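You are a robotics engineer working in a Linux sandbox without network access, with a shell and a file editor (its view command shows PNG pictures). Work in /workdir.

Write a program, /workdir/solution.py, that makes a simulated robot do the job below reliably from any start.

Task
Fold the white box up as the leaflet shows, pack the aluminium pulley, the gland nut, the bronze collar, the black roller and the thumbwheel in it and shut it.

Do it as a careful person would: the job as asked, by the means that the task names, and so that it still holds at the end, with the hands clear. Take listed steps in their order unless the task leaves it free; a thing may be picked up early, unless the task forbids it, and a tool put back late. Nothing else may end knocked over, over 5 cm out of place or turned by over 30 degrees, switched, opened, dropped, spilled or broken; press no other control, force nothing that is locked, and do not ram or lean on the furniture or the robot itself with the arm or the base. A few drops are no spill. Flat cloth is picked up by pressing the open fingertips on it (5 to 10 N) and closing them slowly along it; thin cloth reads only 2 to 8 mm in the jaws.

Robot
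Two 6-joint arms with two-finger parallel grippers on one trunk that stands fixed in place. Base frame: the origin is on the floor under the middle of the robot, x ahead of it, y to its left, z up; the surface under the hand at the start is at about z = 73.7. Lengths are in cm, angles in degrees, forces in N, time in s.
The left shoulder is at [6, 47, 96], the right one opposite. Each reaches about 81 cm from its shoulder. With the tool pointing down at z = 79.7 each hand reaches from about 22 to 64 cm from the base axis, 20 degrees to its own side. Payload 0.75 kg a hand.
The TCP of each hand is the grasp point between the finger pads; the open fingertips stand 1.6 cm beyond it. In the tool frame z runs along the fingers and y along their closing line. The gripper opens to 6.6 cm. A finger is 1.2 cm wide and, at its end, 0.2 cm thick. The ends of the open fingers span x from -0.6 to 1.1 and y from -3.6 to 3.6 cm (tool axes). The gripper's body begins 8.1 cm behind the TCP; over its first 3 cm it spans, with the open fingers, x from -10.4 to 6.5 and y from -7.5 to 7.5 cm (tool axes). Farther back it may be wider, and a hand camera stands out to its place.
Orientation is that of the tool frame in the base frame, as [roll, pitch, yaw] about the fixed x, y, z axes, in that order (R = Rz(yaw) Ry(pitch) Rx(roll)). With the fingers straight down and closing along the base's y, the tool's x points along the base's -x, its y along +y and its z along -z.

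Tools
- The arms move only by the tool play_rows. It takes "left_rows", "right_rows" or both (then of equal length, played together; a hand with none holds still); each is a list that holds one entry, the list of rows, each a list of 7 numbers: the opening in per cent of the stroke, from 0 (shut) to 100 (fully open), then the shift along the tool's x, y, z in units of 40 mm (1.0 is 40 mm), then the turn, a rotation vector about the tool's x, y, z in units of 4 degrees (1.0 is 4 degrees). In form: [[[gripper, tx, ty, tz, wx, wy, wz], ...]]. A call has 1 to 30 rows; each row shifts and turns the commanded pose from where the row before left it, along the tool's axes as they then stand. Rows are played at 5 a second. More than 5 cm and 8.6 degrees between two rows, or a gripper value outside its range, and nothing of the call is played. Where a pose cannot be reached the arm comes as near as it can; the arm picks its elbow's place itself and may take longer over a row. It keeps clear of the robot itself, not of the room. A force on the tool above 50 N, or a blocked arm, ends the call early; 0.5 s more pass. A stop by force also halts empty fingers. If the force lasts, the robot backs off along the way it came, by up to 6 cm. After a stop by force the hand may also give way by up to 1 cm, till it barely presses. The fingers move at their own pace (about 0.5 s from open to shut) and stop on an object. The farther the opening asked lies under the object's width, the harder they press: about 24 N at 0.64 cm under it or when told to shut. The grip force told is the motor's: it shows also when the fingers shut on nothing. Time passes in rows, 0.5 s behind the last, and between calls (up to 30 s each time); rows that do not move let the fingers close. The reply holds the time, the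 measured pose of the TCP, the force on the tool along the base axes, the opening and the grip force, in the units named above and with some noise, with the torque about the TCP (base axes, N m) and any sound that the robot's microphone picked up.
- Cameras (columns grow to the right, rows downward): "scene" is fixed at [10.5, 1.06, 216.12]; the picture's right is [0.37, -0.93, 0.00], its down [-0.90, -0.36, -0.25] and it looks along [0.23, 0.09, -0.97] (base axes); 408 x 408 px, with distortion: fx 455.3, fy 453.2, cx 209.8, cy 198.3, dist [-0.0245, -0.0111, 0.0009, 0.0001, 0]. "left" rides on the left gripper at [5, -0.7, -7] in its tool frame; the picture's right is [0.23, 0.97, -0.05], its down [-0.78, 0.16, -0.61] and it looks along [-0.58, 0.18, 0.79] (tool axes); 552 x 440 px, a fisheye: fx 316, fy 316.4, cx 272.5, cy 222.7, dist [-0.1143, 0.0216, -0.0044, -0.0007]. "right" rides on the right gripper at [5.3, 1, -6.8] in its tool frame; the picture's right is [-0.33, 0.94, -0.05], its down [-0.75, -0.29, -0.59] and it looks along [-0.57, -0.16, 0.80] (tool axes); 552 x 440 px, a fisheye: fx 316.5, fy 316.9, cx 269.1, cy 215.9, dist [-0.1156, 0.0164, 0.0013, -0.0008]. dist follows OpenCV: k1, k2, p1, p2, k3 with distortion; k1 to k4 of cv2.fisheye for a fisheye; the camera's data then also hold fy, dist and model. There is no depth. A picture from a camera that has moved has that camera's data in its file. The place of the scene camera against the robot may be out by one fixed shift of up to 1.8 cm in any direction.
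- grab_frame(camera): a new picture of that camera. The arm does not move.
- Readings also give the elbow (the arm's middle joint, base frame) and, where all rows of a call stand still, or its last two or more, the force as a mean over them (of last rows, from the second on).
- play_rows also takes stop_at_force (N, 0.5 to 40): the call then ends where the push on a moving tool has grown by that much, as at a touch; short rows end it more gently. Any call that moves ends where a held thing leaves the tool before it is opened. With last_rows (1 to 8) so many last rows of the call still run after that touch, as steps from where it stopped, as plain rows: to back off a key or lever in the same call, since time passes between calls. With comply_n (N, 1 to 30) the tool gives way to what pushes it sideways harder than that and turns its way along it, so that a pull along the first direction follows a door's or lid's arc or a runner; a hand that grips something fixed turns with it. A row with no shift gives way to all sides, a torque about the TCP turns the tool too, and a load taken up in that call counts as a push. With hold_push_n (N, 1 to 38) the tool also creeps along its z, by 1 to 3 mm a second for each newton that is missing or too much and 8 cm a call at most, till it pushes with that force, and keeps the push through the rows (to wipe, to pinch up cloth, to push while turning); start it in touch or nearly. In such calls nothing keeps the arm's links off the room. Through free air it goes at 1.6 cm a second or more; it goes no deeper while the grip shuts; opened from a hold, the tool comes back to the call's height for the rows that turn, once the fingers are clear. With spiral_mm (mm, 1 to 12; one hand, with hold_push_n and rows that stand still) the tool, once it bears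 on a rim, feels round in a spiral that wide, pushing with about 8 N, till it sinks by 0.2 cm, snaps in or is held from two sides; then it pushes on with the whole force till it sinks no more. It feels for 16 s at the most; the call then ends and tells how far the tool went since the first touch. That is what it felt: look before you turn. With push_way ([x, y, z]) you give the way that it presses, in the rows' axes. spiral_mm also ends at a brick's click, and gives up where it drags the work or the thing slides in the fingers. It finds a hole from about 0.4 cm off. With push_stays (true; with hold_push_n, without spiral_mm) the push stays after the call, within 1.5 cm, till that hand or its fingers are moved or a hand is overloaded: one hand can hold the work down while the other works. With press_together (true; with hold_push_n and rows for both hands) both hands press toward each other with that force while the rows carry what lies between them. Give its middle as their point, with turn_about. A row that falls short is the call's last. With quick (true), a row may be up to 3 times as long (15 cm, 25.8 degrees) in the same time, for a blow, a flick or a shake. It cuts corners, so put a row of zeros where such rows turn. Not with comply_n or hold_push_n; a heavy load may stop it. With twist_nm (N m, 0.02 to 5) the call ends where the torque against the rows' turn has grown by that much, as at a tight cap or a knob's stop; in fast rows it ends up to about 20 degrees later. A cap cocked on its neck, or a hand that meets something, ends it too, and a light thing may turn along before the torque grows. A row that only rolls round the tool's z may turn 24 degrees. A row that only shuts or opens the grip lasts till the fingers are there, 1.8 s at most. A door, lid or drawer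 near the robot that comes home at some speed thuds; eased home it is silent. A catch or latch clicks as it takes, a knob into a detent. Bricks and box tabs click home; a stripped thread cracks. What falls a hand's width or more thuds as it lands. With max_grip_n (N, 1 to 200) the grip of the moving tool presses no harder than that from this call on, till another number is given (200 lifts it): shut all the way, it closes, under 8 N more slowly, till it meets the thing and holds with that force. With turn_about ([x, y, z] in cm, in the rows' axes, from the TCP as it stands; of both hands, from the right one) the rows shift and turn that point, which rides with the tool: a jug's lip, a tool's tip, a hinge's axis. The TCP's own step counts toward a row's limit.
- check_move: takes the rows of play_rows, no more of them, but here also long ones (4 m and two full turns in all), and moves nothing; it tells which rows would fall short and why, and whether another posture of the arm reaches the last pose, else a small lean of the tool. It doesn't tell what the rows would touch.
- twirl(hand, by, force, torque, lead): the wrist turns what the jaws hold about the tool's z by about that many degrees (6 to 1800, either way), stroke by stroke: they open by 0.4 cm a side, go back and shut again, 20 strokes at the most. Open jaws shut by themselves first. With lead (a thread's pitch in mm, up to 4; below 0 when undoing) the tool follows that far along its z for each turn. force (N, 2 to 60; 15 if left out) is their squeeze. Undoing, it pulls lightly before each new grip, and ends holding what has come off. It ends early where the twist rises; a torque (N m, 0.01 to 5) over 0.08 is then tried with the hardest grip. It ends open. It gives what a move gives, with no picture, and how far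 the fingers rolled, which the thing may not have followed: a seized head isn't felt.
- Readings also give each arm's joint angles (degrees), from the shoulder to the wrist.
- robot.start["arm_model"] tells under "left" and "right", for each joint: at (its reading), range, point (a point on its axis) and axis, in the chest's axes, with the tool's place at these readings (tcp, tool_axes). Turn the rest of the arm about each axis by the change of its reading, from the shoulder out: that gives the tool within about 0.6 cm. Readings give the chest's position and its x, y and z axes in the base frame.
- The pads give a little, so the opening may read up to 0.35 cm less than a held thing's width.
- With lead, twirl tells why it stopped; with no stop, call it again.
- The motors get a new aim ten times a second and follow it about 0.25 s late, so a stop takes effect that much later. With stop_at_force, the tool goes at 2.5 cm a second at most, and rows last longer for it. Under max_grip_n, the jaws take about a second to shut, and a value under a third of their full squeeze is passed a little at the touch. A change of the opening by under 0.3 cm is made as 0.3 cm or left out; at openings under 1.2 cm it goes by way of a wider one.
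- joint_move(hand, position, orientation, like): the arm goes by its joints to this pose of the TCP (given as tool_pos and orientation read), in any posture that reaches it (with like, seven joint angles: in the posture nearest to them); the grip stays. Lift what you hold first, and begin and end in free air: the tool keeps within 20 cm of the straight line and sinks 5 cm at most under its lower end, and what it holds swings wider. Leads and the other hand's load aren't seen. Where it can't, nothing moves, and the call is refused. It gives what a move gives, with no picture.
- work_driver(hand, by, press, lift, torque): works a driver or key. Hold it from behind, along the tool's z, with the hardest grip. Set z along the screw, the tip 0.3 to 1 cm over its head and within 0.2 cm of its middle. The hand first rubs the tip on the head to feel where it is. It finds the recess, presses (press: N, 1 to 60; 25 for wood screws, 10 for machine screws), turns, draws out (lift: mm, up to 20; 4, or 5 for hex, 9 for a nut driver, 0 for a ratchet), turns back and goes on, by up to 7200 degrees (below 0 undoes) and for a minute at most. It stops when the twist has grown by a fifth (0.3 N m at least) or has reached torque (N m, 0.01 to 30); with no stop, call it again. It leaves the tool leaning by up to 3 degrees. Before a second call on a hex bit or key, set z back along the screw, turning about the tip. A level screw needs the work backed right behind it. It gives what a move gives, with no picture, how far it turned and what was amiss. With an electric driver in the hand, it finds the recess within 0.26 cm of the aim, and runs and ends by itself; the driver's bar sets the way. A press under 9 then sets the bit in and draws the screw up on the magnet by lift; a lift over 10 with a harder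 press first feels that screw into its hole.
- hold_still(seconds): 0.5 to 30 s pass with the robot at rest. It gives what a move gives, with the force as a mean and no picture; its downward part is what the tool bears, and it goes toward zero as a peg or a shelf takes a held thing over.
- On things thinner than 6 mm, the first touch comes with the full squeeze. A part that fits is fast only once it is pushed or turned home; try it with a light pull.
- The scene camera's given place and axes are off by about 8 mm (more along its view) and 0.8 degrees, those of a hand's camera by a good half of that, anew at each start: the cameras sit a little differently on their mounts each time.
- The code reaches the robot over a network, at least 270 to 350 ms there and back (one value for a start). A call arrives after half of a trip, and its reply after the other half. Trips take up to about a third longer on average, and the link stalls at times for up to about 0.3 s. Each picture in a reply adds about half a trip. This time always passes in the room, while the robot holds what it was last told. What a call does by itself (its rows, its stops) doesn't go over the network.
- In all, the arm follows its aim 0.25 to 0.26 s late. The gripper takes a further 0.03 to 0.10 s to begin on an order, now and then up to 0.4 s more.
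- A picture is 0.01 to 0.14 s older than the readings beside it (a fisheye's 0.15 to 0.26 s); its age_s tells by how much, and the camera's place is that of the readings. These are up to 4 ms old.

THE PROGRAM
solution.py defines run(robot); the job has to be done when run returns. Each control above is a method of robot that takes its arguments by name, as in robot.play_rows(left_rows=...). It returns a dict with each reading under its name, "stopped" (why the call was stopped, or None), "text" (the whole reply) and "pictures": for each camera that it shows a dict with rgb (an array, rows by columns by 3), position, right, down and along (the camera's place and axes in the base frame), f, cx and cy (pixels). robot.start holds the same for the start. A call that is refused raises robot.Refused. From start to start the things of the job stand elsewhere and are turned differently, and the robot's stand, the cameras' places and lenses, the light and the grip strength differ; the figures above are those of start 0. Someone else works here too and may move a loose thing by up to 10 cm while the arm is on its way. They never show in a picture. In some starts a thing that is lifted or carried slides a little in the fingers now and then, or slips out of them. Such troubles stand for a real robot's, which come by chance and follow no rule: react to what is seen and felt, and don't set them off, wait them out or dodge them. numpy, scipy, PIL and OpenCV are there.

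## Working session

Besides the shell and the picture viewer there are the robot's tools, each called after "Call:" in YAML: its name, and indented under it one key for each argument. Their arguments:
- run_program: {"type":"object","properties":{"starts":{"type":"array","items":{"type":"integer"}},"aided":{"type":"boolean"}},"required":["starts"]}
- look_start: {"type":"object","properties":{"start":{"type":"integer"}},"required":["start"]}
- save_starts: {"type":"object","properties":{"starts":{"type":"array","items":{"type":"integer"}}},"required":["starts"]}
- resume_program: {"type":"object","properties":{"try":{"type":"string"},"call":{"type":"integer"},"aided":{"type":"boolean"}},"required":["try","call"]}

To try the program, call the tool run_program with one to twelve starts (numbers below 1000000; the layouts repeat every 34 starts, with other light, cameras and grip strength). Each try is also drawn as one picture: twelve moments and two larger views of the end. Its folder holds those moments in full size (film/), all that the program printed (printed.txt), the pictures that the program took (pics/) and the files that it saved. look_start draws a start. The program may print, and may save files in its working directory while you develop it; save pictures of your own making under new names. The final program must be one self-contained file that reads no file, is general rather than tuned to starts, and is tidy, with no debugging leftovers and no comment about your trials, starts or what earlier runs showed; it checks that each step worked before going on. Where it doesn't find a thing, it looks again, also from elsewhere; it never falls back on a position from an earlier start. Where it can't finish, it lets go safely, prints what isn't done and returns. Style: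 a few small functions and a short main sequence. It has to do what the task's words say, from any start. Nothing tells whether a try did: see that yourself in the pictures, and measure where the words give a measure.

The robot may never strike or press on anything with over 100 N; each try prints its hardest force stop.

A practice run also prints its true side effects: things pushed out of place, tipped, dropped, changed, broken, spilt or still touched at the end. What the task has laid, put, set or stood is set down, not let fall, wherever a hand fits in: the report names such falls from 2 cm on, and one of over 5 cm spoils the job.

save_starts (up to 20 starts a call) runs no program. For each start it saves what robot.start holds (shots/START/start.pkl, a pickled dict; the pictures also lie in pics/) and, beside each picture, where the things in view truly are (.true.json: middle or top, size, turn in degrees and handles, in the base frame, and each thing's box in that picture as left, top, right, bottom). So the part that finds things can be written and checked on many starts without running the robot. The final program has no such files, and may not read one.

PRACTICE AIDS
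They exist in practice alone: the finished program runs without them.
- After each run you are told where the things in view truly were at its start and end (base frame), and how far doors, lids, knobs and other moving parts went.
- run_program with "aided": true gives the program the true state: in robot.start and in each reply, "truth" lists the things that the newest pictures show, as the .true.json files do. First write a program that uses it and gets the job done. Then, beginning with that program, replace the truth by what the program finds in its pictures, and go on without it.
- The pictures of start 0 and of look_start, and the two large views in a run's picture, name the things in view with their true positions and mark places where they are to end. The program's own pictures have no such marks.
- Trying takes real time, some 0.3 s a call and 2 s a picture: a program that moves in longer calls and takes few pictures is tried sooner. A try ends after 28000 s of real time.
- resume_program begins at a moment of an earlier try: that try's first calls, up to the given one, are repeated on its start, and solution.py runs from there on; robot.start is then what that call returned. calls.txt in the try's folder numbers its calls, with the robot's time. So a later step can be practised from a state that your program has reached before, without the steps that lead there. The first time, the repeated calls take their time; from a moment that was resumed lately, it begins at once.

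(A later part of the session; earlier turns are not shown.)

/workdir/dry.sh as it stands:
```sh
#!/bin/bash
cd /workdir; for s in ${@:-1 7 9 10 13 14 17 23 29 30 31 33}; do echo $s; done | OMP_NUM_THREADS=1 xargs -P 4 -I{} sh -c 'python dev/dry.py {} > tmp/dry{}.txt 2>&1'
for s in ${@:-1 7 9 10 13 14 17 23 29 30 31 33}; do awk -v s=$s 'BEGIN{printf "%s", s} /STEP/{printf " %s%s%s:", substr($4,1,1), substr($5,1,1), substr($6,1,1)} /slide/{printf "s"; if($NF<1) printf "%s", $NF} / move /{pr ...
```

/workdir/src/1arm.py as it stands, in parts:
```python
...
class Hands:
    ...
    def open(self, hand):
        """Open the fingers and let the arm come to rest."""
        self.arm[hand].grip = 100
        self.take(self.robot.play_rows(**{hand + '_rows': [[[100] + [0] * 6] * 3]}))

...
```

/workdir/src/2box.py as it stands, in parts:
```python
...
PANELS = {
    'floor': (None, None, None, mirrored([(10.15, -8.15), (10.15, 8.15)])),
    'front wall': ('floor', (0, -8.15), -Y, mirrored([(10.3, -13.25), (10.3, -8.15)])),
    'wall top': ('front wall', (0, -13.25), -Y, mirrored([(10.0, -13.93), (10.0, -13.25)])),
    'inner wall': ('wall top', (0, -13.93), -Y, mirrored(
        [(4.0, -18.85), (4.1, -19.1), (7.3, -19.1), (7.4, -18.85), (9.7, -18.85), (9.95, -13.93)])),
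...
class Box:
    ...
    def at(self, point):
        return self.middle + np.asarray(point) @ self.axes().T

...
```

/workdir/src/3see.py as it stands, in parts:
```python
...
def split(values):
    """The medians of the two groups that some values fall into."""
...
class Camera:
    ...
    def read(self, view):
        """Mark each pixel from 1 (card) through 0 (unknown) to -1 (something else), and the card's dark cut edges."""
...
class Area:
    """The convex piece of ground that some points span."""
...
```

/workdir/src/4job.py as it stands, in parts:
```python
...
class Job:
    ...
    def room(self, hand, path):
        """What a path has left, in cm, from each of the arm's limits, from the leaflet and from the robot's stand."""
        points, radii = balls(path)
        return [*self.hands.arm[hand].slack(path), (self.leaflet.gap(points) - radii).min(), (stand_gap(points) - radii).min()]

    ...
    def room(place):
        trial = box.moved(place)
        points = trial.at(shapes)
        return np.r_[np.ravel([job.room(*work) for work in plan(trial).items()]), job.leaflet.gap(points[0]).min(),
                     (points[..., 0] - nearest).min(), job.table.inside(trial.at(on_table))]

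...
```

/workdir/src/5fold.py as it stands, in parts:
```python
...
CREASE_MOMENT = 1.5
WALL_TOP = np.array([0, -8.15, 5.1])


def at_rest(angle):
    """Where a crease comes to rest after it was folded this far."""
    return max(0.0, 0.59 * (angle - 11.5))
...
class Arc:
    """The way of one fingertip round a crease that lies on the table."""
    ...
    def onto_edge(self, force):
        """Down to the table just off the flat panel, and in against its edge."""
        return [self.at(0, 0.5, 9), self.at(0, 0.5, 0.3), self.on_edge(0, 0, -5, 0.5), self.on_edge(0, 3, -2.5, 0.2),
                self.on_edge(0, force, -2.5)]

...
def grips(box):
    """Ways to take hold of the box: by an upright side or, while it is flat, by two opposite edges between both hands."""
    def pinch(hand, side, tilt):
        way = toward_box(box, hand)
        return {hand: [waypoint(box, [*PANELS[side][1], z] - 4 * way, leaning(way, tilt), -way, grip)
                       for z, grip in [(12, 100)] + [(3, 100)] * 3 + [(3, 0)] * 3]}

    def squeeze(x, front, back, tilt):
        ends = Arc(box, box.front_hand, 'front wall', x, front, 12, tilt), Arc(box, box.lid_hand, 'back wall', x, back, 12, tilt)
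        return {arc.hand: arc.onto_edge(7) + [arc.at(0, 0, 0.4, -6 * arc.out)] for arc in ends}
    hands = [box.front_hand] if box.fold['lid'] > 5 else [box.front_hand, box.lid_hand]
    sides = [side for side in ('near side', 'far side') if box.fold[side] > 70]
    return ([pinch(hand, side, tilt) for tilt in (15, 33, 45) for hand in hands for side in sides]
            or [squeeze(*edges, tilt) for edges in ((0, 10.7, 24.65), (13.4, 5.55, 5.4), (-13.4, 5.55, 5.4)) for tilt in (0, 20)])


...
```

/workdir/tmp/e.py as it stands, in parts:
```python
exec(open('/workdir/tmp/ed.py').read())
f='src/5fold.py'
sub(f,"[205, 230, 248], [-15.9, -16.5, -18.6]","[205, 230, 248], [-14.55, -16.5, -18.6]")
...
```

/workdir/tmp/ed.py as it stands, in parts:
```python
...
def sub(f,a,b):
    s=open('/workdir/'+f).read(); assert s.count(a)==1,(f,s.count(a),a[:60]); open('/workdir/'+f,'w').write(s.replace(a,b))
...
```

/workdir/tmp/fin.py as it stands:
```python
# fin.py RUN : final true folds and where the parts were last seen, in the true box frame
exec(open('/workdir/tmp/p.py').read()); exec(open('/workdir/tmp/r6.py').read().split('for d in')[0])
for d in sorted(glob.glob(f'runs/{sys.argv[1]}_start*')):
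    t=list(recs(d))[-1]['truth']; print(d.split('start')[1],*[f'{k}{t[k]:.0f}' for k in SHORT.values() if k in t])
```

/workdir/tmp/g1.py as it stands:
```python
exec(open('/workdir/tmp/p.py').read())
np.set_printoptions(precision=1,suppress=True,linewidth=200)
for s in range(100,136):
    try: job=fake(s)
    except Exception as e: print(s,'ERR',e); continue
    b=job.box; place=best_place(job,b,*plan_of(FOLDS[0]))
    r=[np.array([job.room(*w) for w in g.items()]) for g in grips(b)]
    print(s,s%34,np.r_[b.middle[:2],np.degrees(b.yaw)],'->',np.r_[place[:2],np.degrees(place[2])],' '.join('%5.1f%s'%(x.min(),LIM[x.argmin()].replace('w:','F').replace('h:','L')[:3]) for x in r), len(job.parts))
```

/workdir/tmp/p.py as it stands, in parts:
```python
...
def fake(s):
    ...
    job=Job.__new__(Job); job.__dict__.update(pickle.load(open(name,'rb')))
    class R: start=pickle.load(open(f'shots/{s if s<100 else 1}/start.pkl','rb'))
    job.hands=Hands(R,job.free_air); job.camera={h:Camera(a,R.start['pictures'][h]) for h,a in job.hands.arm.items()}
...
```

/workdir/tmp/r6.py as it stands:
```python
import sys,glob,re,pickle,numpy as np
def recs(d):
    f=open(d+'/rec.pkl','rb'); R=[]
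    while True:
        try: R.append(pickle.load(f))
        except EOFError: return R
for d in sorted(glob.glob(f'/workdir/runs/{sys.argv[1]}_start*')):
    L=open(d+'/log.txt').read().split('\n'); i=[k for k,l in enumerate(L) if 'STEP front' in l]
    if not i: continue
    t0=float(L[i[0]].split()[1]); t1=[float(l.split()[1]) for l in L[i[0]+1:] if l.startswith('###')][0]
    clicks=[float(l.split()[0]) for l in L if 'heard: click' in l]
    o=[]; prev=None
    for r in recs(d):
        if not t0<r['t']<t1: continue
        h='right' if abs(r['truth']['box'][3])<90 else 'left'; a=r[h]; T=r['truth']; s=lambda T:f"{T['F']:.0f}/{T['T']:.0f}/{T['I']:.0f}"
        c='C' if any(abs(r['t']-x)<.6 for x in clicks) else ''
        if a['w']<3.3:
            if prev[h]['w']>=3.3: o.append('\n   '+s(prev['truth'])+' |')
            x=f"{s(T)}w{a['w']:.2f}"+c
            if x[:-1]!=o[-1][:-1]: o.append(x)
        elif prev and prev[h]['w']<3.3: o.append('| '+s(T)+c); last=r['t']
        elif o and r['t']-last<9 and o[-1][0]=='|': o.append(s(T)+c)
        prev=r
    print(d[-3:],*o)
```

```bash
cd /workdir && python - <<'E'
s=open('tmp/p.py').read()
s=s.replace("""    class R: start=""","""    if hasattr(job.table,'hull'): job.table=Area(job.table.hull[:,0].astype(float))
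    class R: start=""")
open('tmp/p.py','w').write(s)
E
python tmp/g1.py
```

```text
100 32 [45.1  9.5 16.2] -> [36.1  0.8 -7.5]   0.4Fre  -7.7Lle -13.8Fre  -7.5Fre   3.9Lq6   2.1box 5
101 33 [ 36.   -4.  -14.2] -> [ 36.   -4.  -14.2]   4.0Fq5   1.2Lq6  -2.8Lq1   2.5Lq3  -2.5Lre  -4.8Lre 5
102 0 [42.1  4.   7. ] -> [37.   0.  -9.1]   5.3Lq6  -1.8Lq6  -4.9Fre   0.8Fq2   2.8box   0.5box 5
103 1 [ 33.3  -4.2 -13.7] -> [ 33.3  -4.2 -13.7]   3.5Fq5   0.5Lq6  -0.8Lq1   3.2Fq5  -3.4Lre  -5.0Lre 5
104 2 [43.8 -9.2  2.9] -> [40.1 -8.9 -4.9]   7.3Lq6   0.7Fq5  -6.0Lq1  -1.8Lq3   4.5Fq5  -0.3Fq5 5
105 3 [ 42.9 -11.2 -11.8] -> [ 41.1  -8.5 -10. ]   5.3Lq3   0.2Fq5 -11.8Lq1  -5.9Lq1   2.9Lre   0.6Lre 5
106 4 [46.6 -4.6  2.1] -> [ 42.1  -6.6 -12.9]   6.4Fq2   0.7Lq6  -5.8Lq1  -0.8Lq3   5.7Fq5   0.8Fq5 5
107 5 [44.7  9.8 41.5] -> [33.3  1.2 -2.7]  -8.3Fre  -2.3box -21.5Fre -14.5Fre   2.5box   0.0box 5
108 6 [ 46.1  -7.1 -12. ] -> [ 43.9  -6.4 -14.8]   5.1Lq3   1.9Fq5 -12.0Lq1  -5.8Lq1   5.1Fq5   3.4Fq5 5
109 7 [45.9 -7.8 19.8] -> [ 39.5 -10.5   0.7]   4.9Lq6   2.9Lq6  -6.4Fre   0.5Fre   4.8box   0.4Fq5 5
110 8 [ 43.1   7.7 -12.5] -> [38.  -0.3 -9.6]   6.5Fq2   3.6Lq6  -1.8Lq3   2.4Fq2   2.9Lre  -1.2Lq6 5
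111 9 [ 40.7 -12.5  38.9] -> [ 34.2 -11.7  14.3]  -2.7box  -4.3box  -4.5Fre   0.3Fst  -1.3box  -3.1Lq3 5
112 10 [43.6  2.3 -0.4] -> [ 39.   -1.6 -12.1]   6.1Fq2  -0.2Lq6  -3.0Fq2   1.9Fq2   5.1Lq6   1.6Lq6 5
113 11 [44.6  2.4  0.1] -> [ 39.5  -1.9 -12.5]   5.8Fq2   0.0Lq6  -3.7Fre   1.3Fq2   5.4Lq6   1.8Lq6 5
114 12 [ 43.5   8.9 172.8] -> [ 39.5   9.3 183. ]   6.2Lq6   0.9Lq6  -4.0Lq1   0.2Lq3   4.3box  -1.1Fq5 5
115 13 [ 44.5 -10.3  38.6] -> [ 36.  -11.3   9.2]   1.0box  -1.6box  -8.7Fre  -3.1Fq2   1.7Lq3  -1.3Lq3 5
116 14 [ 44.4  -3.3 174. ] -> [ 39.    0.9 190.5]   5.4Fq2  -0.7Lq6  -6.3Fre  -0.3Fre   5.4box   2.8Fq5 5
117 15 [ 39.5 -10.8  -0.3] -> [ 39.5 -10.8  -0.3]   6.1Fq5  -1.1Fq5  -4.9Lq1  -0.3Lq3   1.6Lre  -0.8Lre 5
118 16 [43.3 -5.5 29.9] -> [35.9 -9.5  7.2]   2.2Lq6   1.2box  -8.0Fre  -1.1Fq2   1.6box  -0.4box 5
119 17 [ 36.3  -3.7 -16.7] -> [ 36.3  -3.7 -16.7]   3.4Fq5   1.6Lq6  -3.5Lq1   1.8Lq3  -3.5Lre  -5.7Lre 5
120 18 [45.7 -8.8 12.8] -> [39.5 -9.4 -2.8]   5.7Lq6   1.6Lq6  -3.7Lq1   0.1Lq3   5.3Lq3  -1.2Fq5 5
121 19 [46.7 -7.4 14.5] -> [40.  -9.1 -4.3]   5.3Fq2   1.6Lq6  -5.6Fre   0.6Lq3   5.5Lq3  -0.6Fq5 5
122 20 [40.8 -1.7  5.3] -> [37.6 -3.5 -5.8]   5.3Lq6  -1.3Lq6  -0.0Fre   3.7Fq2   1.9box  -0.5box 5
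123 21 [48.1 -2.8  3.4] -> [ 42.8  -5.3 -14.9]   5.6Fq2   1.0Lq6  -5.7Lq1  -0.3Lq3   6.8Fq5   1.4Fq5 5
124 22 [ 46.3 -13.8  24.7] -> [ 37.3 -11.    5.7]   4.9Fq2   5.1Lq6  -5.6Fre  -1.7Lq3   1.7Lq3   0.8Lq3 5
125 23 [ 38.1 -11.3  43.9] -> [ 34.1 -11.6  14.1]  -6.4box  -6.8box  -3.9Fre   2.1Fq2  -3.3box  -5.0box 5
126 24 [48.1 -3.8  9.4] -> [ 42.   -6.7 -11.1]   5.0Fq2   0.7Lq6  -6.8Fre  -0.2Fre   6.8Lq3   0.5Fq5 5
127 25 [44.1 -0.9  3.2] -> [ 39.8  -3.3 -11.9]   6.2Fq2  -0.8Lq6  -3.0Fq2   2.2Fq2   5.6box   1.4Fq5 5
128 26 [43.   2.6 -7.2] -> [ 39.4  -1.4 -11.4]   7.3Fq2   1.8Lq6  -2.6Lq3   3.1Lq3   3.7Lre   0.8Lq6 5
129 27 [ 37.8  -6.5 163.6] -> [ 32.7  -2.4 184. ]   2.0Lq6  -6.8Lle  -6.3Fre  -0.3Fq2  -2.8box  -5.1box 5
130 28 [37.9  3.4 35.5] -> [33.9 -7.8  9.3]  -3.1box  -5.2box -10.5Fre  -3.5Fre  -3.0box  -5.2box 5
131 29 [ 33.4 -18.3 -11.2] -> [ 31.9 -13.5 -10.2]   2.8Fq5  -6.3Fq6  -9.9Lq1  -4.8Lq1  -2.9Lre  -5.2Lre 5
132 30 [35.9 -3.8  1.1] -> [34.2 -4.4  3. ]   4.8Lq6  -1.2Lq6  -0.4box   3.2box  -2.2box  -4.6box 5
133 31 [ 46.1 -14.4 204.8] -> [ 38.    0.5 190. ]   3.3Lq3   4.0Fq2  -5.1Lq1  -2.0Fq2   1.4Fre   0.4Fq2 5
134 32 [45.   9.5 16.3] -> [36.   0.8 -7.6]   0.5Fre  -7.9Lle -13.7Fre  -7.4Fre   3.7Lq6   2.0box 5
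135 33 [ 36.   -4.  -14.3] -> [ 36.   -4.  -14.3]   3.9Fq5   1.2Lq6  -2.8Lq3   2.5Lq3  -2.6Lre  -4.9Lre 5
```

```bash
cd /workdir && cat > tmp/g2.py <<'E'
exec(open('/workdir/tmp/p.py').read())
np.set_printoptions(precision=1,suppress=True,linewidth=200)
L='re q1 q2 q3 q4 q5 q6 tw lf st'.split()
def one(job,hand,name,x,reach):
    out=[]
    for tilt in (0,10,20,30):
        arc=Arc(job.box,hand,name,x,reach,12,tilt); r=np.array(job.room(hand,arc.onto_edge(7)+[arc.at(0,0,0.4,-6*arc.out)])); out.append((r.min(),tilt,L[r.argmin()]))
    return '%5.1f/%2d%s'%max(out)
for s in range(100,134):
    job=fake(s); b=job.box
    print('%2d'%(s%34),'F',' '.join(one(job,b.front_hand,'front wall',*e) for e in ((0,10.7),(-3,10.7),(-8.5,10.7),(13.4,5.55),(-13.4,5.55))),'  L',' '.join(one(job,b.lid_hand,'back wall',*e) for e in ((0,24.65),(7,24.65),(12.2,18.8),(13.4,5.4),(-13.4,5.4))))
E
python tmp/g2.py
```

```text
32 F   4.3/20q2   5.4/20q5   6.4/10q2  -4.4/30re   6.5/10q5   L   4.5/ 0q5   6.5/ 0q5   7.9/ 0q2   5.8/10q2   3.9/ 0q5
33 F   4.0/ 0q5   3.4/ 0q5  -0.9/ 0st   6.7/ 0q2  -2.5/ 0st   L   8.2/ 0q2   6.9/10q2   5.5/20q2   3.6/30q2   1.8/ 0st
 0 F   6.6/10q2   6.5/ 0q2   7.2/ 0q5   2.2/30q2   5.9/ 0st   L   5.3/ 0q5   7.4/ 0q5   6.6/ 0q2   5.3/20q2   2.8/ 0st
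 1 F   3.5/ 0q5   1.9/ 0st  -1.9/ 0st   7.6/ 0q2  -3.4/ 0st   L   7.9/ 0q5   6.8/ 0q2   5.5/10q2   4.0/30q5  -1.0/ 0st
 2 F   7.9/ 0q2   7.2/ 0q5   5.5/ 0q5   4.7/20q2   4.5/ 0q5   L   7.3/ 0q5   6.1/10q5   4.9/20q2   0.3/30q2   5.4/ 0st
 3 F   5.7/ 0q5   4.9/ 0q5   3.5/ 0q5   6.4/10q2   2.9/ 0st   L   6.5/10q2   5.0/20q2   2.8/30q2  -3.2/30q2   6.5/10q5
 4 F   6.4/ 0q2   7.3/ 0q2   6.5/ 0q5   3.5/30q2   5.7/ 0q5   L   7.7/ 0q2   5.2/10lf   3.5/20lf   1.0/30q2   6.8/ 0q2
 5 F   1.5/30q2   3.1/30q2   4.5/20q2 -10.9/30re   5.3/10q2   L  -0.7/ 0q5   0.7/ 0q5   2.8/ 0q5   6.2/ 0q5   2.5/ 0st
 6 F   7.2/ 0q5   6.4/ 0q5   5.1/ 0q5   5.6/20q2   5.1/ 0q5   L   6.4/10q2   4.7/20q2   2.7/30q2  -3.0/30q2   6.8/ 0q2
 7 F   6.6/10q2   7.6/10q5   8.5/ 0q2   2.9/30q2   7.7/ 0q5   L   4.9/ 0q5   6.5/ 0q5   6.5/10q5   2.5/30q2   4.8/ 0st
 8 F   6.5/10q5   7.0/ 0q2   6.6/ 0st   2.9/30q2   2.9/ 0st   L   7.5/ 0q2   6.1/10q2   5.3/20q2   3.7/20q2   5.9/ 0q5
 9 F   6.0/20lf   7.0/10q2   7.7/ 0q2   0.4/30lf   8.0/ 0q5   L  -2.7/ 0st   2.5/ 0st   6.7/20st   3.8/ 0q2  -1.3/ 0st
10 F   6.1/ 0q2   6.9/ 0q2   6.2/ 0q5   2.9/30q2   5.7/ 0st   L   7.2/ 0q5   6.6/ 0q2   5.2/10q2   3.8/30q5   5.1/ 0q5
11 F   6.0/10q5   6.7/ 0q2   6.7/ 0q5   2.4/30q2   6.4/ 0q5   L   7.5/ 0q5   6.4/ 0q2   4.3/20q5   3.9/30q2   5.4/ 0q5
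12 F   7.5/ 0q2   7.8/ 0q5   6.0/ 0q5   4.2/20q2   4.8/ 0q5   L   6.2/ 0q5   7.0/ 0q2   5.0/10q2   1.2/30q2   4.3/ 0st
13 F   5.5/20q2   6.5/20q2   7.4/10q2   1.0/30q2   8.5/ 0q2   L   1.0/ 0st   3.9/20st   6.2/20q5   3.4/10q2   1.7/ 0q2
14 F   6.5/10q2   6.4/ 0q2   8.0/ 0q5   1.9/30q2   7.5/ 0q5   L   6.6/ 0q5   8.3/ 0q2   6.9/10q2   4.6/20q2   5.4/ 0st
15 F   6.1/ 0q5   5.2/ 0q5   3.7/ 0q5   5.8/10q2   1.6/ 0st   L   6.9/ 0q5   6.4/ 0q2   5.2/20q5   1.1/30q2   1.8/ 0st
16 F   5.6/20q5   6.5/10q2   7.4/ 0q2   1.6/30q2   8.2/ 0q5   L   2.2/10q5   3.8/30q6   5.5/ 0q5   4.7/20q2   1.6/ 0st
17 F   3.4/ 0q5   2.9/ 0q5  -1.2/ 0st   5.5/ 0lf  -3.5/ 0st   L   7.3/ 0q2   6.0/10q2   4.7/20q2   3.0/30q2   2.8/ 0st
18 F   6.8/10q5   7.2/ 0q2   7.7/ 0q5   3.6/30q2   6.2/ 0q5   L   5.7/ 0q5   7.4/ 0q2   5.4/10q2   1.0/30q2   5.3/ 0q2
19 F   6.5/10q2   6.6/10q5   8.3/ 0q2   2.7/30q2   6.9/ 0q5   L   5.5/ 0q5   7.5/ 0q5   5.6/10q2   1.4/30q2   5.5/ 0q2
20 F   7.3/ 0q2   7.3/ 0q5   5.7/ 0q5   3.7/20q2   4.2/ 0st   L   5.3/ 0q5   7.4/ 0q5   6.2/10q5   4.6/30q2   1.9/ 0st
21 F   6.7/10q2   6.6/ 0q2   7.6/ 0q5   2.4/30q2   6.8/ 0q5   L   8.0/ 0q2   6.7/10q2   4.9/20q2   1.4/30q2   7.2/ 0q2
22 F   6.2/10q2   7.3/10q2   8.1/ 0q2   3.1/30q2   7.8/ 0q5   L   5.1/20q5   6.1/ 0q5   6.3/20q5  -1.1/30q2   1.7/ 0q2
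23 F   6.4/20q5   6.9/10q2   7.7/ 0q2   3.4/30q2   8.0/ 0q5   L  -6.4/ 0st  -2.7/ 0st   3.8/10st   5.4/ 0q2  -3.3/ 0st
24 F   6.3/10q2   6.7/10q5   8.0/ 0q2   1.9/30q2   7.3/ 0q5   L   6.9/ 0q5   6.9/ 0q2   5.0/20q5   1.8/30q2   6.8/ 0q2
25 F   6.2/ 0q2   7.1/ 0q2   6.2/ 0q5   3.2/30q2   5.7/ 0q5   L   6.5/ 0q5   6.9/ 0q2   5.3/10q2   3.4/30q2   5.6/ 0st
26 F   7.3/ 0q2   7.3/ 0q5   6.0/ 0q5   4.1/30q2   3.7/ 0st   L   8.3/ 0q2   7.0/10q2   5.7/20q2   4.1/30q2   6.0/ 0q5
27 F   6.1/10q2   6.1/10q5   7.7/ 0q2   1.6/30q2   4.2/ 0st   L   2.0/ 0q5   3.9/ 0q5   5.7/ 0q5   6.7/ 0q2  -2.8/ 0st
28 F   5.6/20q2   5.6/10q2   6.8/10q5  -0.6/30q2   7.9/ 0q2   L  -3.1/ 0st  -0.2/ 0q5   2.3/20q5   6.7/30q5  -3.0/ 0st
29 F   2.8/ 0q5   2.0/ 0q5  -2.3/ 0st   6.8/ 0q5  -2.9/ 0st   L   6.7/ 0q2   5.4/10q2   3.9/30q2  -3.3/30q2  -1.7/ 0st
30 F   5.8/ 0q5   4.9/ 0q5   3.3/ 0st   5.4/10q2  -1.7/ 0st   L   4.8/ 0q5   3.2/10lf   0.7/20lf   3.3/30lf  -2.2/ 0st
31 F   4.1/10q2   4.3/10q2   4.4/ 0q2  -1.3/30q2   1.4/ 0re   L   5.9/20q2   4.2/30q2   2.8/30q2   3.3/30q2   7.8/ 0q5
```

```bash
cd /workdir && cat tmp/ed.py; grep -n "STUCK" runs/063_start{125,127,131,133}/log.txt; grep -B32 -A8 "50 N" runs/063_start125/log.txt | cut -c1-170 | head -70
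```

```text
import re
def sub(f,a,b):
    s=open('/workdir/'+f).read(); assert s.count(a)==1,(f,s.count(a),a[:60]); open('/workdir/'+f,'w').write(s.replace(a,b))
def redef(f,name,new):
    s=open('/workdir/'+f).read(); m=re.search(r'^( *)(def|class) '+name+r'\b.*?\n(?=\n*(?:\Z|(?!\1 ) *\S))',s,re.M|re.S); assert m,name
    open('/workdir/'+f,'w').write(s[:m.start()]+(new.strip('\n')+'\n' if new else '')+(s[m.end():] if new else s[m.end():].lstrip('\n')))
runs/063_start125/log.txt:188:   STUCK stopped in row 6 (left hand): the force on the tool passed its limit at 50 N (the readings are from after the stop); the commanded pose is now the measured one
runs/063_start127/log.txt:66:   STUCK the near side has not come up
runs/063_start127/log.txt:201:   STUCK the tabs of the inner wall have not clicked home
runs/063_start131/log.txt:185:   STUCK the tabs of the inner wall have not clicked home
runs/063_start131/log.txt:247:   STUCK stopped in row 7 (left hand): the arm was blocked; the commanded pose is now the measured one
runs/063_start133/log.txt:219:   STUCK the right hand holds nothing
664 r[0.1 -16.3 1.1] e[0.06 -0.05 0.09] F[-3 -0 9] w6.6  
666 r[-0.1 -15.7 1.1] e[-0.08 -0.01 0.00] F[-6 -16 6] w6.6  
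667  
672 r[0.2 -16.4 4.1] e[0.16 0.04 0.01] F[1 2 5] w6.6  
674 r[-0.0 -14.8 2.2] e[-0.02 0.08 0.03] F[-8 -4 5] w6.6  
676 r[0.2 -13.6 5.1] e[0.20 0.05 0.20] F[-1 -2 -8] w6.6  
677 r[0.3 -12.1 7.0] e[0.33 -0.35 0.04] F[-2 -6 -7] w6.6  
678 r[0.3 -9.6 8.6] e[0.28 -0.06 0.33] F[-1 -6 -4] w6.6  
680 r[0.3 -7.2 9.7] e[0.29 0.09 0.40] F[-7 -10 5] w6.6  
681 r[0.3 -5.3 9.9] e[0.27 0.17 0.43] F[-6 -8 5] w6.6  
687 r[0.2 -14.5 13.6] e[0.21 0.06 0.01] F[-2 -0 -6] w6.6  
689 r[0.0 -15.5 1.2] e[0.03 0.08 -0.05] F[-7 -4 5] w3.6  
693 r[-0.0 -9.4 5.4] e[-0.07 0.20 0.04] F[-8 -9 6] w3.6  
694 r[-0.0 -9.3 5.3] e[-0.02 -0.03 0.01] F[-9 -11 8] w3.6  
696  
696  
698 r[-0.0 -9.1 5.2] e[-0.01 -0.10 0.00] F[-5 -10 14] w3.6  
699  
700 l[0.3 4.8 0.5] e[0.20 0.05 0.02] F[-2 6 28] w3.3  
701 r[-0.0 -8.9 5.0] e[0.01 -0.14 -0.03] F[-6 -8 20] w3.7  
702  
703 r[-0.0 -8.8 4.9] e[0.01 -0.16 -0.09] F[-4 -4 23] w3.8  
704 r[0.0 -8.7 4.5] e[0.02 -0.06 -0.33] F[-2 -1 20] w3.8  
705 r[-0.0 -8.8 3.8] e[0.07 -0.41 -0.62] F[-2 1 20] w3.8  
708 r[0.4 -8.2 3.0] e[0.44 -0.35 0.13] F[-7 -5 13] w3.6  
709 r[0.5 -8.2 2.0] e[0.57 -0.48 0.01] F[-7 -5 10] w3.6  
710 r[0.5 -8.0 1.7] e[0.59 -0.30 0.17] F[-6 -4 11] w3.6  
712 r[0.6 -7.9 1.4] e[0.62 -0.11 0.36] F[-7 -4 11] w3.6  
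714 r[0.5 -7.5 1.6] e[0.42 0.37 0.24] F[10 21 -8] w1.9  
716 l[0.3 4.7 0.6] e[0.16 -0.07 0.11] F[2 -9 24] w3.3  
718 r[0.5 -7.7 1.7] e[0.51 0.22 0.34] F[4 29 -10] w1.4  
720 r[0.5 -8.0 1.7] e[0.55 -0.08 0.31] F[1 29 -10] w0.8  
722 r[0.5 -8.0 1.6] e[0.53 -0.14 0.20] F[0 0 -1] w1.2  stopped in row 6 (left hand): the force on the tool passed its limit at 50 N (the readings are from after the stop)
   STUCK stopped in row 6 (left hand): the force on the tool passed its limit at 50 N (the readings are from after the stop); the commanded pose is now the measured one
724  
725 r[-0.7 -9.0 11.1] e[0.30 0.25 -0.28] F[9 9 -3] w6.6  
727 r[-14.1 -38.1 31.0] e[0.36 0.22 0.22] F[7 2 3] w6.6  
728 l[-0.4 9.2 9.0] e[0.10 -0.39 -0.24] F[6 -7 -5] w3.3  
731 l[1.4 48.1 31.0] e[0.36 -0.19 0.19] F[6 -1 5] w3.3  
## 744 look p59 box[35.5 -3.8 9.3] F=88 T=93 I=90 cpu2.6 
749 l[0.1 4.9 10.7] e[0.04 0.29 0.40] F[-6 9 3] w6.6  
752 l[0.0 4.8 0.5] e[0.02 0.15 0.02] F[-5 9 32] w3.3  
```

```bash
cd /workdir && sed -n 232,262p runs/063_start131/log.txt | cut -c1-150; echo; sed -n 165,212p runs/063_start131/log.txt | cut -c1-120 | grep -v '^[0-9]* *$'
```

```text
881  
885 l[0.1 16.4 20.2] e[0.07 -0.06 -0.25] F[7 -7 0] w4.7  
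887 l[-0.1 18.2 26.1] e[-0.11 -0.14 -0.06] F[0 -1 -5] w4.7  
888 l[-5.5 42.4 30.1] e[0.36 -0.23 0.17] F[6 -2 3] w4.7  
892 r[-0.0 -2.1 10.3] e[0.01 0.10 -0.07] F[-0 -0 -7] w6.6  
## 908 look p65 box[34.3 1.4 0.2] B=36 Lid=26 cpu0.3 
### 908 STEP far wing
911 r[-0.0 -2.1 10.7] e[-0.04 -0.11 0.56] F[-6 -9 1] w6.6  
915 r[-0.1 -2.2 0.4] e[-0.07 -0.14 0.06] F[-1 1 32] w6.6  
## 918 glance p66 box[34.3 1.4 0.2] B=36 Lid=26 Rw=0 cpu0.1 
921 l[13.0 21.0 19.4] e[0.01 0.13 0.49] F[-14 4 -2] w6.6  
924 l[13.0 18.0 13.5] e[-0.01 -0.03 -0.10] F[-10 4 0] w0.2  
931 l[6.9 16.3 14.4] e[0.24 -0.63 0.22] F[3 -7 -2] w0.2  
938 l[6.4 17.0 13.9] e[-0.20 0.13 -0.27] F[5 -7 -2] w0.2  
940 l[6.4 15.9 14.1] e[-3.39 0.83 -1.10] F[5 -4 1] w0.2 r[-0.1 -2.0 0.4] e[-0.13 0.02 0.10] F[-1 -0 2] w6.6  stopped in row 7 (left hand): the arm was
   STUCK stopped in row 7 (left hand): the arm was blocked; the commanded pose is now the measured one
943  
944 l[3.6 17.9 22.6] e[0.12 0.15 -0.59] F[1 -0 -4] w6.6  
946 l[-5.7 42.5 30.1] e[0.40 -0.08 0.18] F[6 -1 3] w6.6  
948 r[-1.1 -4.9 9.5] e[0.02 0.42 -0.36] F[6 9 -3] w6.6  
950 r[-6.0 -45.2 30.1] e[0.36 0.21 0.18] F[7 1 3] w6.6  
## 963 look p68 box[34.1 1.7 1.1] B=34 Lid=21 Rw=97 cpu2.4 
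968 r[-0.1 -2.2 10.7] e[-0.06 -0.12 0.51] F[-7 -9 1] w6.6  
972 r[-0.1 -2.4 0.4] e[-0.13 -0.36 0.08] F[-6 -9 34] w6.5  
## 975 glance p69 box[34.1 1.7 1.1] B=34 Lid=21 Rw=97 cpu0.1 
979 l[9.4 19.8 20.2] e[0.14 -0.31 0.76] F[-0 -0 4] w6.6  
982 l[9.3 17.0 14.8] e[0.04 0.33 0.21] F[-9 8 5] w0.2  
989 l[6.6 18.6 13.4] e[-0.06 0.23 -0.01] F[5 -3 -0] w0.2  
991  
995 l[10.0 16.8 14.6] e[0.18 0.12 -0.00] F[-9 6 -0] w3.3  
997 l[9.9 20.2 19.9] e[0.08 -0.20 0.05] F[1 -1 -6] w3.3  

690 r[-0.0 -8.6 3.8] e[0.03 -0.28 -0.27] F[-5 1 18] w3.8  
692 r[0.3 -8.0 2.9] e[0.28 -0.16 0.08] F[-6 -4 12] w3.6  
694 r[0.4 -7.9 2.1] e[0.41 -0.25 0.05] F[-6 -3 10] w3.6  
695 r[0.4 -7.8 1.8] e[0.46 -0.12 0.30] F[-6 -2 12] w3.6  
696 l[-0.0 4.8 0.6] e[0.09 0.06 0.11] F[-2 2 27] w3.3 r[0.5 -7.7 1.6] e[0.48 0.05 0.52] F[-5 -1 14] w3.6  
703 r[0.4 -7.2 1.5] e[0.30 0.62 0.14] F[7 20 -9] w2.1  
707 r[0.4 -7.3 1.8] e[0.32 0.57 0.36] F[-2 26 -11] w1.8  
711 l[-0.0 4.8 0.6] e[0.03 -0.08 0.16] F[1 -11 22] w3.3  
713 r[0.4 -7.4 1.9] e[0.34 0.42 0.47] F[4 35 -10] w1.5  
715 r[0.4 -7.5 1.8] e[0.35 0.38 0.37] F[6 25 -7] w1.5  
717 r[0.4 -7.6 1.6] e[0.38 0.32 0.48] F[-5 11 10] w1.5  
723 r[0.2 -8.0 9.0] e[0.20 -0.14 -0.01] F[0 0 -5] w6.6  
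   STUCK the tabs of the inner wall have not clicked home
725 r[-1.4 -9.2 17.9] e[-0.08 -0.04 -0.67] F[0 2 -5] w6.6  
727 r[-14.8 -37.4 30.2] e[0.34 0.17 0.20] F[7 3 4] w6.6  
728 l[-0.8 9.3 8.9] e[0.00 -0.34 -0.30] F[6 -6 -6] w3.3  
730 l[1.2 48.7 30.1] e[0.35 -0.28 0.13] F[7 -1 3] w3.3  
## 744 look p57 box[35.5 -4.0 9.4] F=88 T=88 I=76 cpu3.3 
750 l[0.0 4.8 10.8] e[-0.00 0.15 0.52] F[-6 6 4] w6.6  
754 l[-0.0 4.7 0.5] e[-0.03 0.05 0.08] F[-5 8 30] w3.3  
## 757 glance p58 box[35.6 -4.1 9.4] F=88 T=88 I=76 cpu0.1 
760 r[0.1 -16.0 10.9] e[0.11 0.22 -0.18] F[9 6 -3] w6.6  
763 r[0.1 -8.5 4.2] e[0.06 0.09 0.17] F[-7 -5 3] w6.6  
765 r[0.0 -6.4 5.3] e[-0.06 0.49 0.27] F[-1 -1 -7] w6.6  
766 r[0.1 -5.8 5.5] e[0.17 -0.11 0.13] F[-8 -7 3] w6.6  
768 r[0.3 -7.2 4.6] e[0.34 -0.25 0.08] F[0 -1 6] w3.7  
770 r[0.5 -7.7 4.1] e[0.43 0.21 1.25] F[-14 -12 26] w3.7  
771 r[0.4 -7.5 3.7] e[0.42 0.17 1.66] F[-18 -9 35] w3.7  
773 r[0.4 -7.7 3.3] e[0.43 -0.02 1.80] F[-18 -6 38] w3.8  
774 r[0.4 -8.2 2.6] e[0.52 -0.48 1.52] F[-9 -4 19] w3.7  
775 r[0.4 -9.2 0.6] e[0.65 -1.51 -0.47] F[-6 9 17] w3.9  
779 r[0.3 -7.9 0.9] e[0.27 -0.01 -0.54] F[10 21 -16] w0.8  
781 r[0.2 -8.1 0.9] e[0.28 -0.29 -0.45] F[7 23 -10] w1.4  
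785 r[0.3 -8.0 0.5] e[0.33 -0.19 0.01] F[1 11 10] w1.3   heard: click, click heard=click, click
789 r[0.3 -8.1 9.0] e[0.31 -0.27 -0.04] F[0 0 -5] w6.6  
791 r[-13.7 -38.0 30.2] e[0.37 0.11 0.21] F[6 2 3] w6.6  
794 l[-0.1 4.4 10.6] e[0.06 -0.35 0.09] F[0 0 -7] w3.3  
## 809 look p60 box[35.4 -4.4 8.8] F=90 T=90 I=90 cpu0.2 
```

```bash
cd /workdir && cat tmp/r12.py; python tmp/fin.py 063
```

```text
exec(open('/workdir/tmp/p.py').read()); exec(open('/workdir/tmp/r6.py').read().split('for d in')[0])
d=rundir(sys.argv[1])
for r in recs(d):
    if float(sys.argv[2])<=r['t']<=float(sys.argv[3]): a=r[sys.argv[4]]; print(f"{r['t']:.1f}",vec(a['pose'][0],1),vec(np.degrees(a['q']),0),'aim',vec(np.degrees(a['aim']),0),vec(a['goal'][0],0))
124
125
126
127
128
129
130
131
132
133
134
135
```

```bash
cd /workdir && python tmp/r12.py 063:131 918 946 left; python tmp/r12.py 063:131 975 998 left; grep -n "play_rows" runs/063_start131/calls.txt | awk '$0~/9[23][0-9]\./' | cut -c1-200 | tail -8
```

```text
918.2 [24.9 11.5 107.5] [62 9 74 0 99 61] aim [62 9 74 0 99 62] [25 11 107]
920.8 [47.2 22.4 93.4] [17 39 61 33 100 10] aim [17 40 61 33 100 9] [47 22 93]
924.4 [47.2 19.4 87.6] [20 45 61 34 94 8] aim [19 45 61 34 94 8] [47 19 88]
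931.3 [41.1 17.7 88.5] [43 12 111 -11 36 -86] aim [42 8 119 -11 25 -101] [41 18 88]
938.0 [40.6 18.5 88.0] [42 9 119 -11 25 -100] aim [42 8 119 -11 25 -101] [41 18 88]
940.1 [40.6 17.4 88.1] [44 14 106 -11 45 -86] aim [38 29 77 2 74 -51] [44 17 89]
942.8 [40.5 17.4 88.1] [44 14 106 -10 45 -86] aim [38 29 77 2 74 -51] [44 17 89]
944.2 [37.8 19.3 96.6] [45 2 105 -9 58 -87] aim [45 2 104 -9 59 -88] [38 19 97]
975.2 [24.5 11.7 107.4] [62 8 75 0 98 61] aim [62 8 75 0 98 62] [24 12 107]
978.6 [43.1 21.8 94.3] [32 14 93 6 67 -66] aim [31 14 93 7 67 -66] [43 22 94]
981.7 [43.1 18.9 88.8] [35 21 93 6 61 -62] aim [35 21 93 6 60 -63] [43 19 89]
988.6 [40.3 20.4 87.4] [37 6 127 9 15 -119] aim [37 6 127 10 15 -121] [40 20 87]
990.9 [40.3 20.5 87.4] [37 6 127 9 15 -119] aim [37 6 127 10 15 -121] [40 20 87]
995.4 [43.8 18.7 88.6] [33 24 88 9 66 -57] aim [34 24 88 9 65 -57] [44 19 89]
997.3 [43.6 22.1 94.0] [30 17 88 9 73 -60] aim [30 17 88 9 73 -60] [44 22 94]
440:440 924.4 s play_rows
441:441 931.3 s play_rows
442:442 938.0 s play_rows
```

View /workdir/runs/063_start131/film.png

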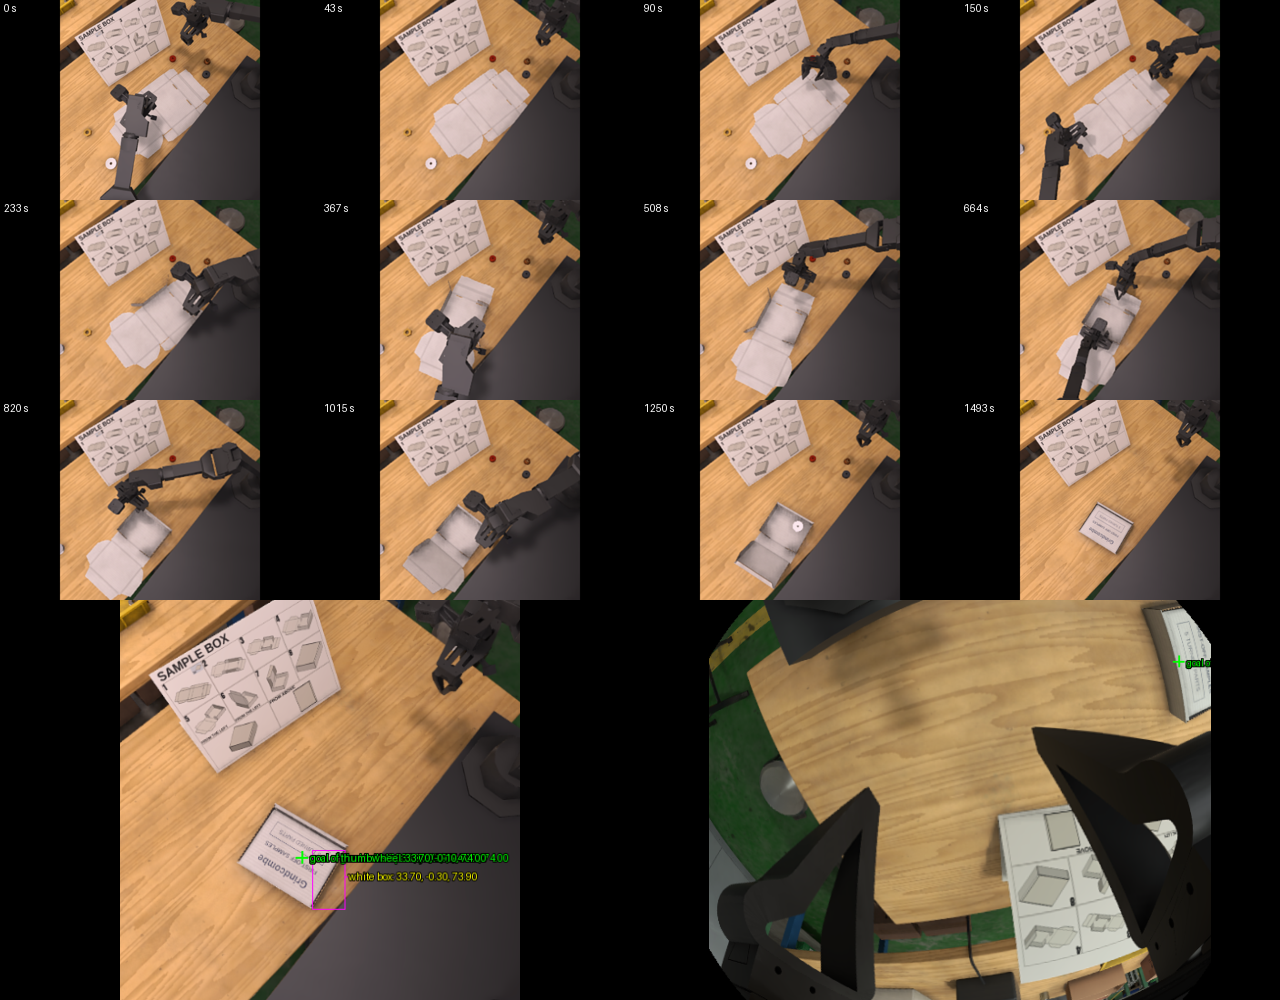

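```bash
cd /workdir/tmp && cat > e1.py <<'E'
from ed import *
sub('src/5fold.py',"""    def squeeze(x, front, back, tilt):
        ends = Arc(box, box.front_hand, 'front wall', x, front, 12, tilt), Arc(box, box.lid_hand, 'back wall', x, back, 12, tilt)
        return {arc.hand: arc.onto_edge(7) + [arc.at(0, 0, 0.4, -6 * arc.out)] for arc in ends}
""","""    def squeeze(front, back, tilt):
        slant = (back[0] - front[0]) / (back[1] - front[1])
        ends = [Arc(box, hand, wall, x, abs(y - PANELS[wall][1][1]), 12, tilt, slant=slant * np.sign(y))
                for hand, wall, (x, y) in ((box.front_hand, 'front wall', front), (box.lid_hand, 'back wall', back))]
        return {arc.hand: arc.onto_edge(7) + [arc.at(0, 0, 0.4, -6 * (arc.out + arc.slant))] for arc in ends}
""")
sub('src/5fold.py',"""for edges in ((0, 10.7, 24.65), (13.4, 5.55, 5.4), (-13.4, 5.55, 5.4)) for tilt""","""for edges in OPPOSITE_EDGES for tilt""")
sub('src/5fold.py',"""WALL_TOP = np.array([0, -8.15, 5.1])
""","""WALL_TOP = np.array([0, -8.15, 5.1])
# Pairs of points on the flat blank's rim, one toward its front and one toward its lid.
OPPOSITE_EDGES = [((0, -18.85), (0, 32.8)), ((-3, -18.85), (12.2, 26.95)), ((13.4, -13.7), (13.4, 13.55)),
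                  ((-13.4, -13.7), (-13.4, 13.55)), ((3, -18.85), (13.4, 13.55))]
""")
E
python e1.py; cd ..; nproc; time ./dry.sh $(seq 100 133)
```

```text
2
100 fs:mmms ns:s nfe: nbe: fbe:s ffe:s fw: bw:s fw: nw:s f: P:m N:m C:m R:m T:m l:s 1164
101 fs:mm ns:mms nfe: nbe: fbe:s ffe:s fw: bw:s fw: nw: f: P:m N:mm C:m R:m T:m l: 1146
102 fs:s ns:s nfe: nbe: fbe:ms ffe:s fw: bw:s fw: nw:s f:ss P:m N:m C:m R:m T:m l:s 1167
103 fs:m ns:ms nfe: nbe: fbe:s ffe:s fw: bw:s fw: nw: f: P:m N:m C:m R:m T:m l: 1074
104 fs:ms ns:mms nfe: nbe: fbe:s ffe:s fw: bw:s fw: nw: f:s P:m N:m C:m R:m T:m l:s 1166
105 fs:mms ns:s nfe: nbe: fbe:s ffe:s fw: bw:s fw: nw: f:s P:m N:m C:m R:m T:m l:s 1147
106 fs:ms ns:s nfe: nbe: fbe:ms ffe:s fw: bw:ms fw: nw: f: P:m N:m C:m R:m T:m l: 1125
107 fs:mss ns:ms nfe: nbe: fbe:s ffe:s fw: bw:s fw: nw: f: P:m N:m C:m R:m T:m l:s 1147
108 fs:mmmms ns:s nfe: nbe: fbe:s ffe:s fw: bw:s fw:s nw:s f:s0.8 P:m N:m C:m R:m T:m l:s 1238
109 fs:ms ns:s nfe: nbe:s fbe:s ffe:s fw: bw:mms fw: nw: f:s P:m N:m C:m R:m T:m l:s 1192
110 fs:mmms ns:s nfe: nbe: fbe:s ffe:s fw: bw:s fw: nw:s f: P:m N:m C:m R:m T:m l:s 1163
111 fs:ms ns:s nfe:s nbe:ms fbe:s ffe:s fw: bw:s fw: nw: f: P:m N:m C:m R:m T:m l:s 1169
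112 fs:mms ns:s nfe: nbe: fbe:s ffe:s fw: bw:s fw: nw: f: P:m N:m C:m R:m T:m l:s 1125
113 fs:ms ns:s nfe: nbe: fbe:s ffe:ms fw: bw:s fw: nw: f: P:m N:m C:m R:mm T:m l: 1124
114 fs:s ns:ms nfe: nbe: fbe:s ffe:s fw: bw:ms fw: nw: f:s P:m N:m C:m R:m T:m l:s 1140
115 fs:ms ns:s nfe:s nbe:ms fbe:s ffe:s fw: bw:ms fw: nw: f:s P:m N:m C:m R:mm T:m l:s 1237
116 fs:s ns:s nfe: nbe: fbe:ms ffe:ms fw: bw:s fw: nw:s f:s0.5 P:m N:m C:m( the left hand cannot reach [40.6 -5.5 92.9])m( the left hand cannot reach [40.6 -5.5 92.9])m( the left hand cannot reach [40.6 -5.5 92.9])m( the left hand cannot reach [40.6 -5.5 92.9])m( the left hand cannot reach [40.6 -5.5 92.9]) 1103
117 fs: ns:s nfe: nbe: fbe:s ffe:s fw: bw:ms fw: nw: f:s P:m N:m C:m R:m T:m l:s 1105
118 fs:ms ns:ms nfe: nbe:s fbe:ms ffe:s fw: bw:s fw: nw: f:s P:m N:m C:m R:mm T:m l:s 1203
119 fs:m ns:mmms nfe: nbe: fbe:s ffe:s fw: bw:s fw: nw: f: P:m N:m C:m R:m T:m l: 1118
120 fs:mms ns:s nfe: nbe: fbe:s ffe:s fw: bw:s fw: nw: f:s P:m N:m C:m R:m T:m l:s 1151
121 fs:mms ns:s nfe: nbe: fbe:s ffe:s fw: bw:ms fw: nw: f:s P:m N:m C:m R:m T:m l:s 1170
122 fs:ms ns:s nfe: nbe: fbe:s ffe:s fw:m bw:s fw: nw: f: P:m N:m C:m R:m T:m l: 1095
123 fs:ms ns:s nfe: nbe: fbe:s ffe:s fw: bw:s fw: nw:s f:s0.3 P:m N:m C:m R:m T:m l:s 1160
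124 fs:mms ns:s nfe: nbe:ms fbe:s ffe:s fw: bw:s fw: nw: f:s P:m N:m C:m R:m T:m l:s 1191
125 fs:ms ns:s nfe:s nbe:ms fbe:s ffe:s fw: bw:s fw: nw: f: P:m N:m C:m R:m T:m l: 1155
126 fs:mms ns:s nfe: nbe: fbe:s ffe:s fw: bw:s fw: nw:s f:s0.2 P:m N:m C:m( the right hand cannot reach [41.6  5.5 92.2])m( the right hand cannot reach [41.6  5.5 92.2])m( the right hand cannot reach [41.6  5.5 92.2])m( the right hand cannot reach [41.6  5.5 92.2])m( the right hand cannot reach [41.6  5.5 92.2]) 1117
127 fs:mms ns:ms nfe: nbe: fbe:s ffe:s fw: bw:s fw: nw: f: P:m N:m C:m R:m T:m l:s 1146
128 fs:mmms ns:s nfe: nbe: fbe:s ffe:s fw: bw:s fw: nw:s f: P:m N:m C:m R:m T:m l:s 1170
129 fs:mms ns:ms nfe: nbe: fbe:s ffe:s fw: bw:s fw: nw:s f:s P:m N:m C:m R:m T:m l: 1170
130 fs:mms ns:s nfe: nbe:s fbe:s ffe:s fw: bw:mms fw:s nw: f:ss P:m N:m C:m R:m T:m l: 1234
131 fs:ms ns:ms nfe: nbe:s fbe:s ffe:s fw: bw:s fw: nw: f:s P:m N:m C:m R:m T:m l: 1152
132 fs:ms ns:s nfe: nbe:ms fbe:s ffe:s fw: bw:s fw:ss nw: f:ss P:m N:m C:m R:m T:m l: 1221
133 fs:mmms ns:s nfe: nbe: fbe:ms ffe:s fw: bw:s fw: nw:s f:s P:m N:m C:m R:m T:m l:s 1206
real	3m29.253s
user	6m42.725s
sys	0m7.834s
```

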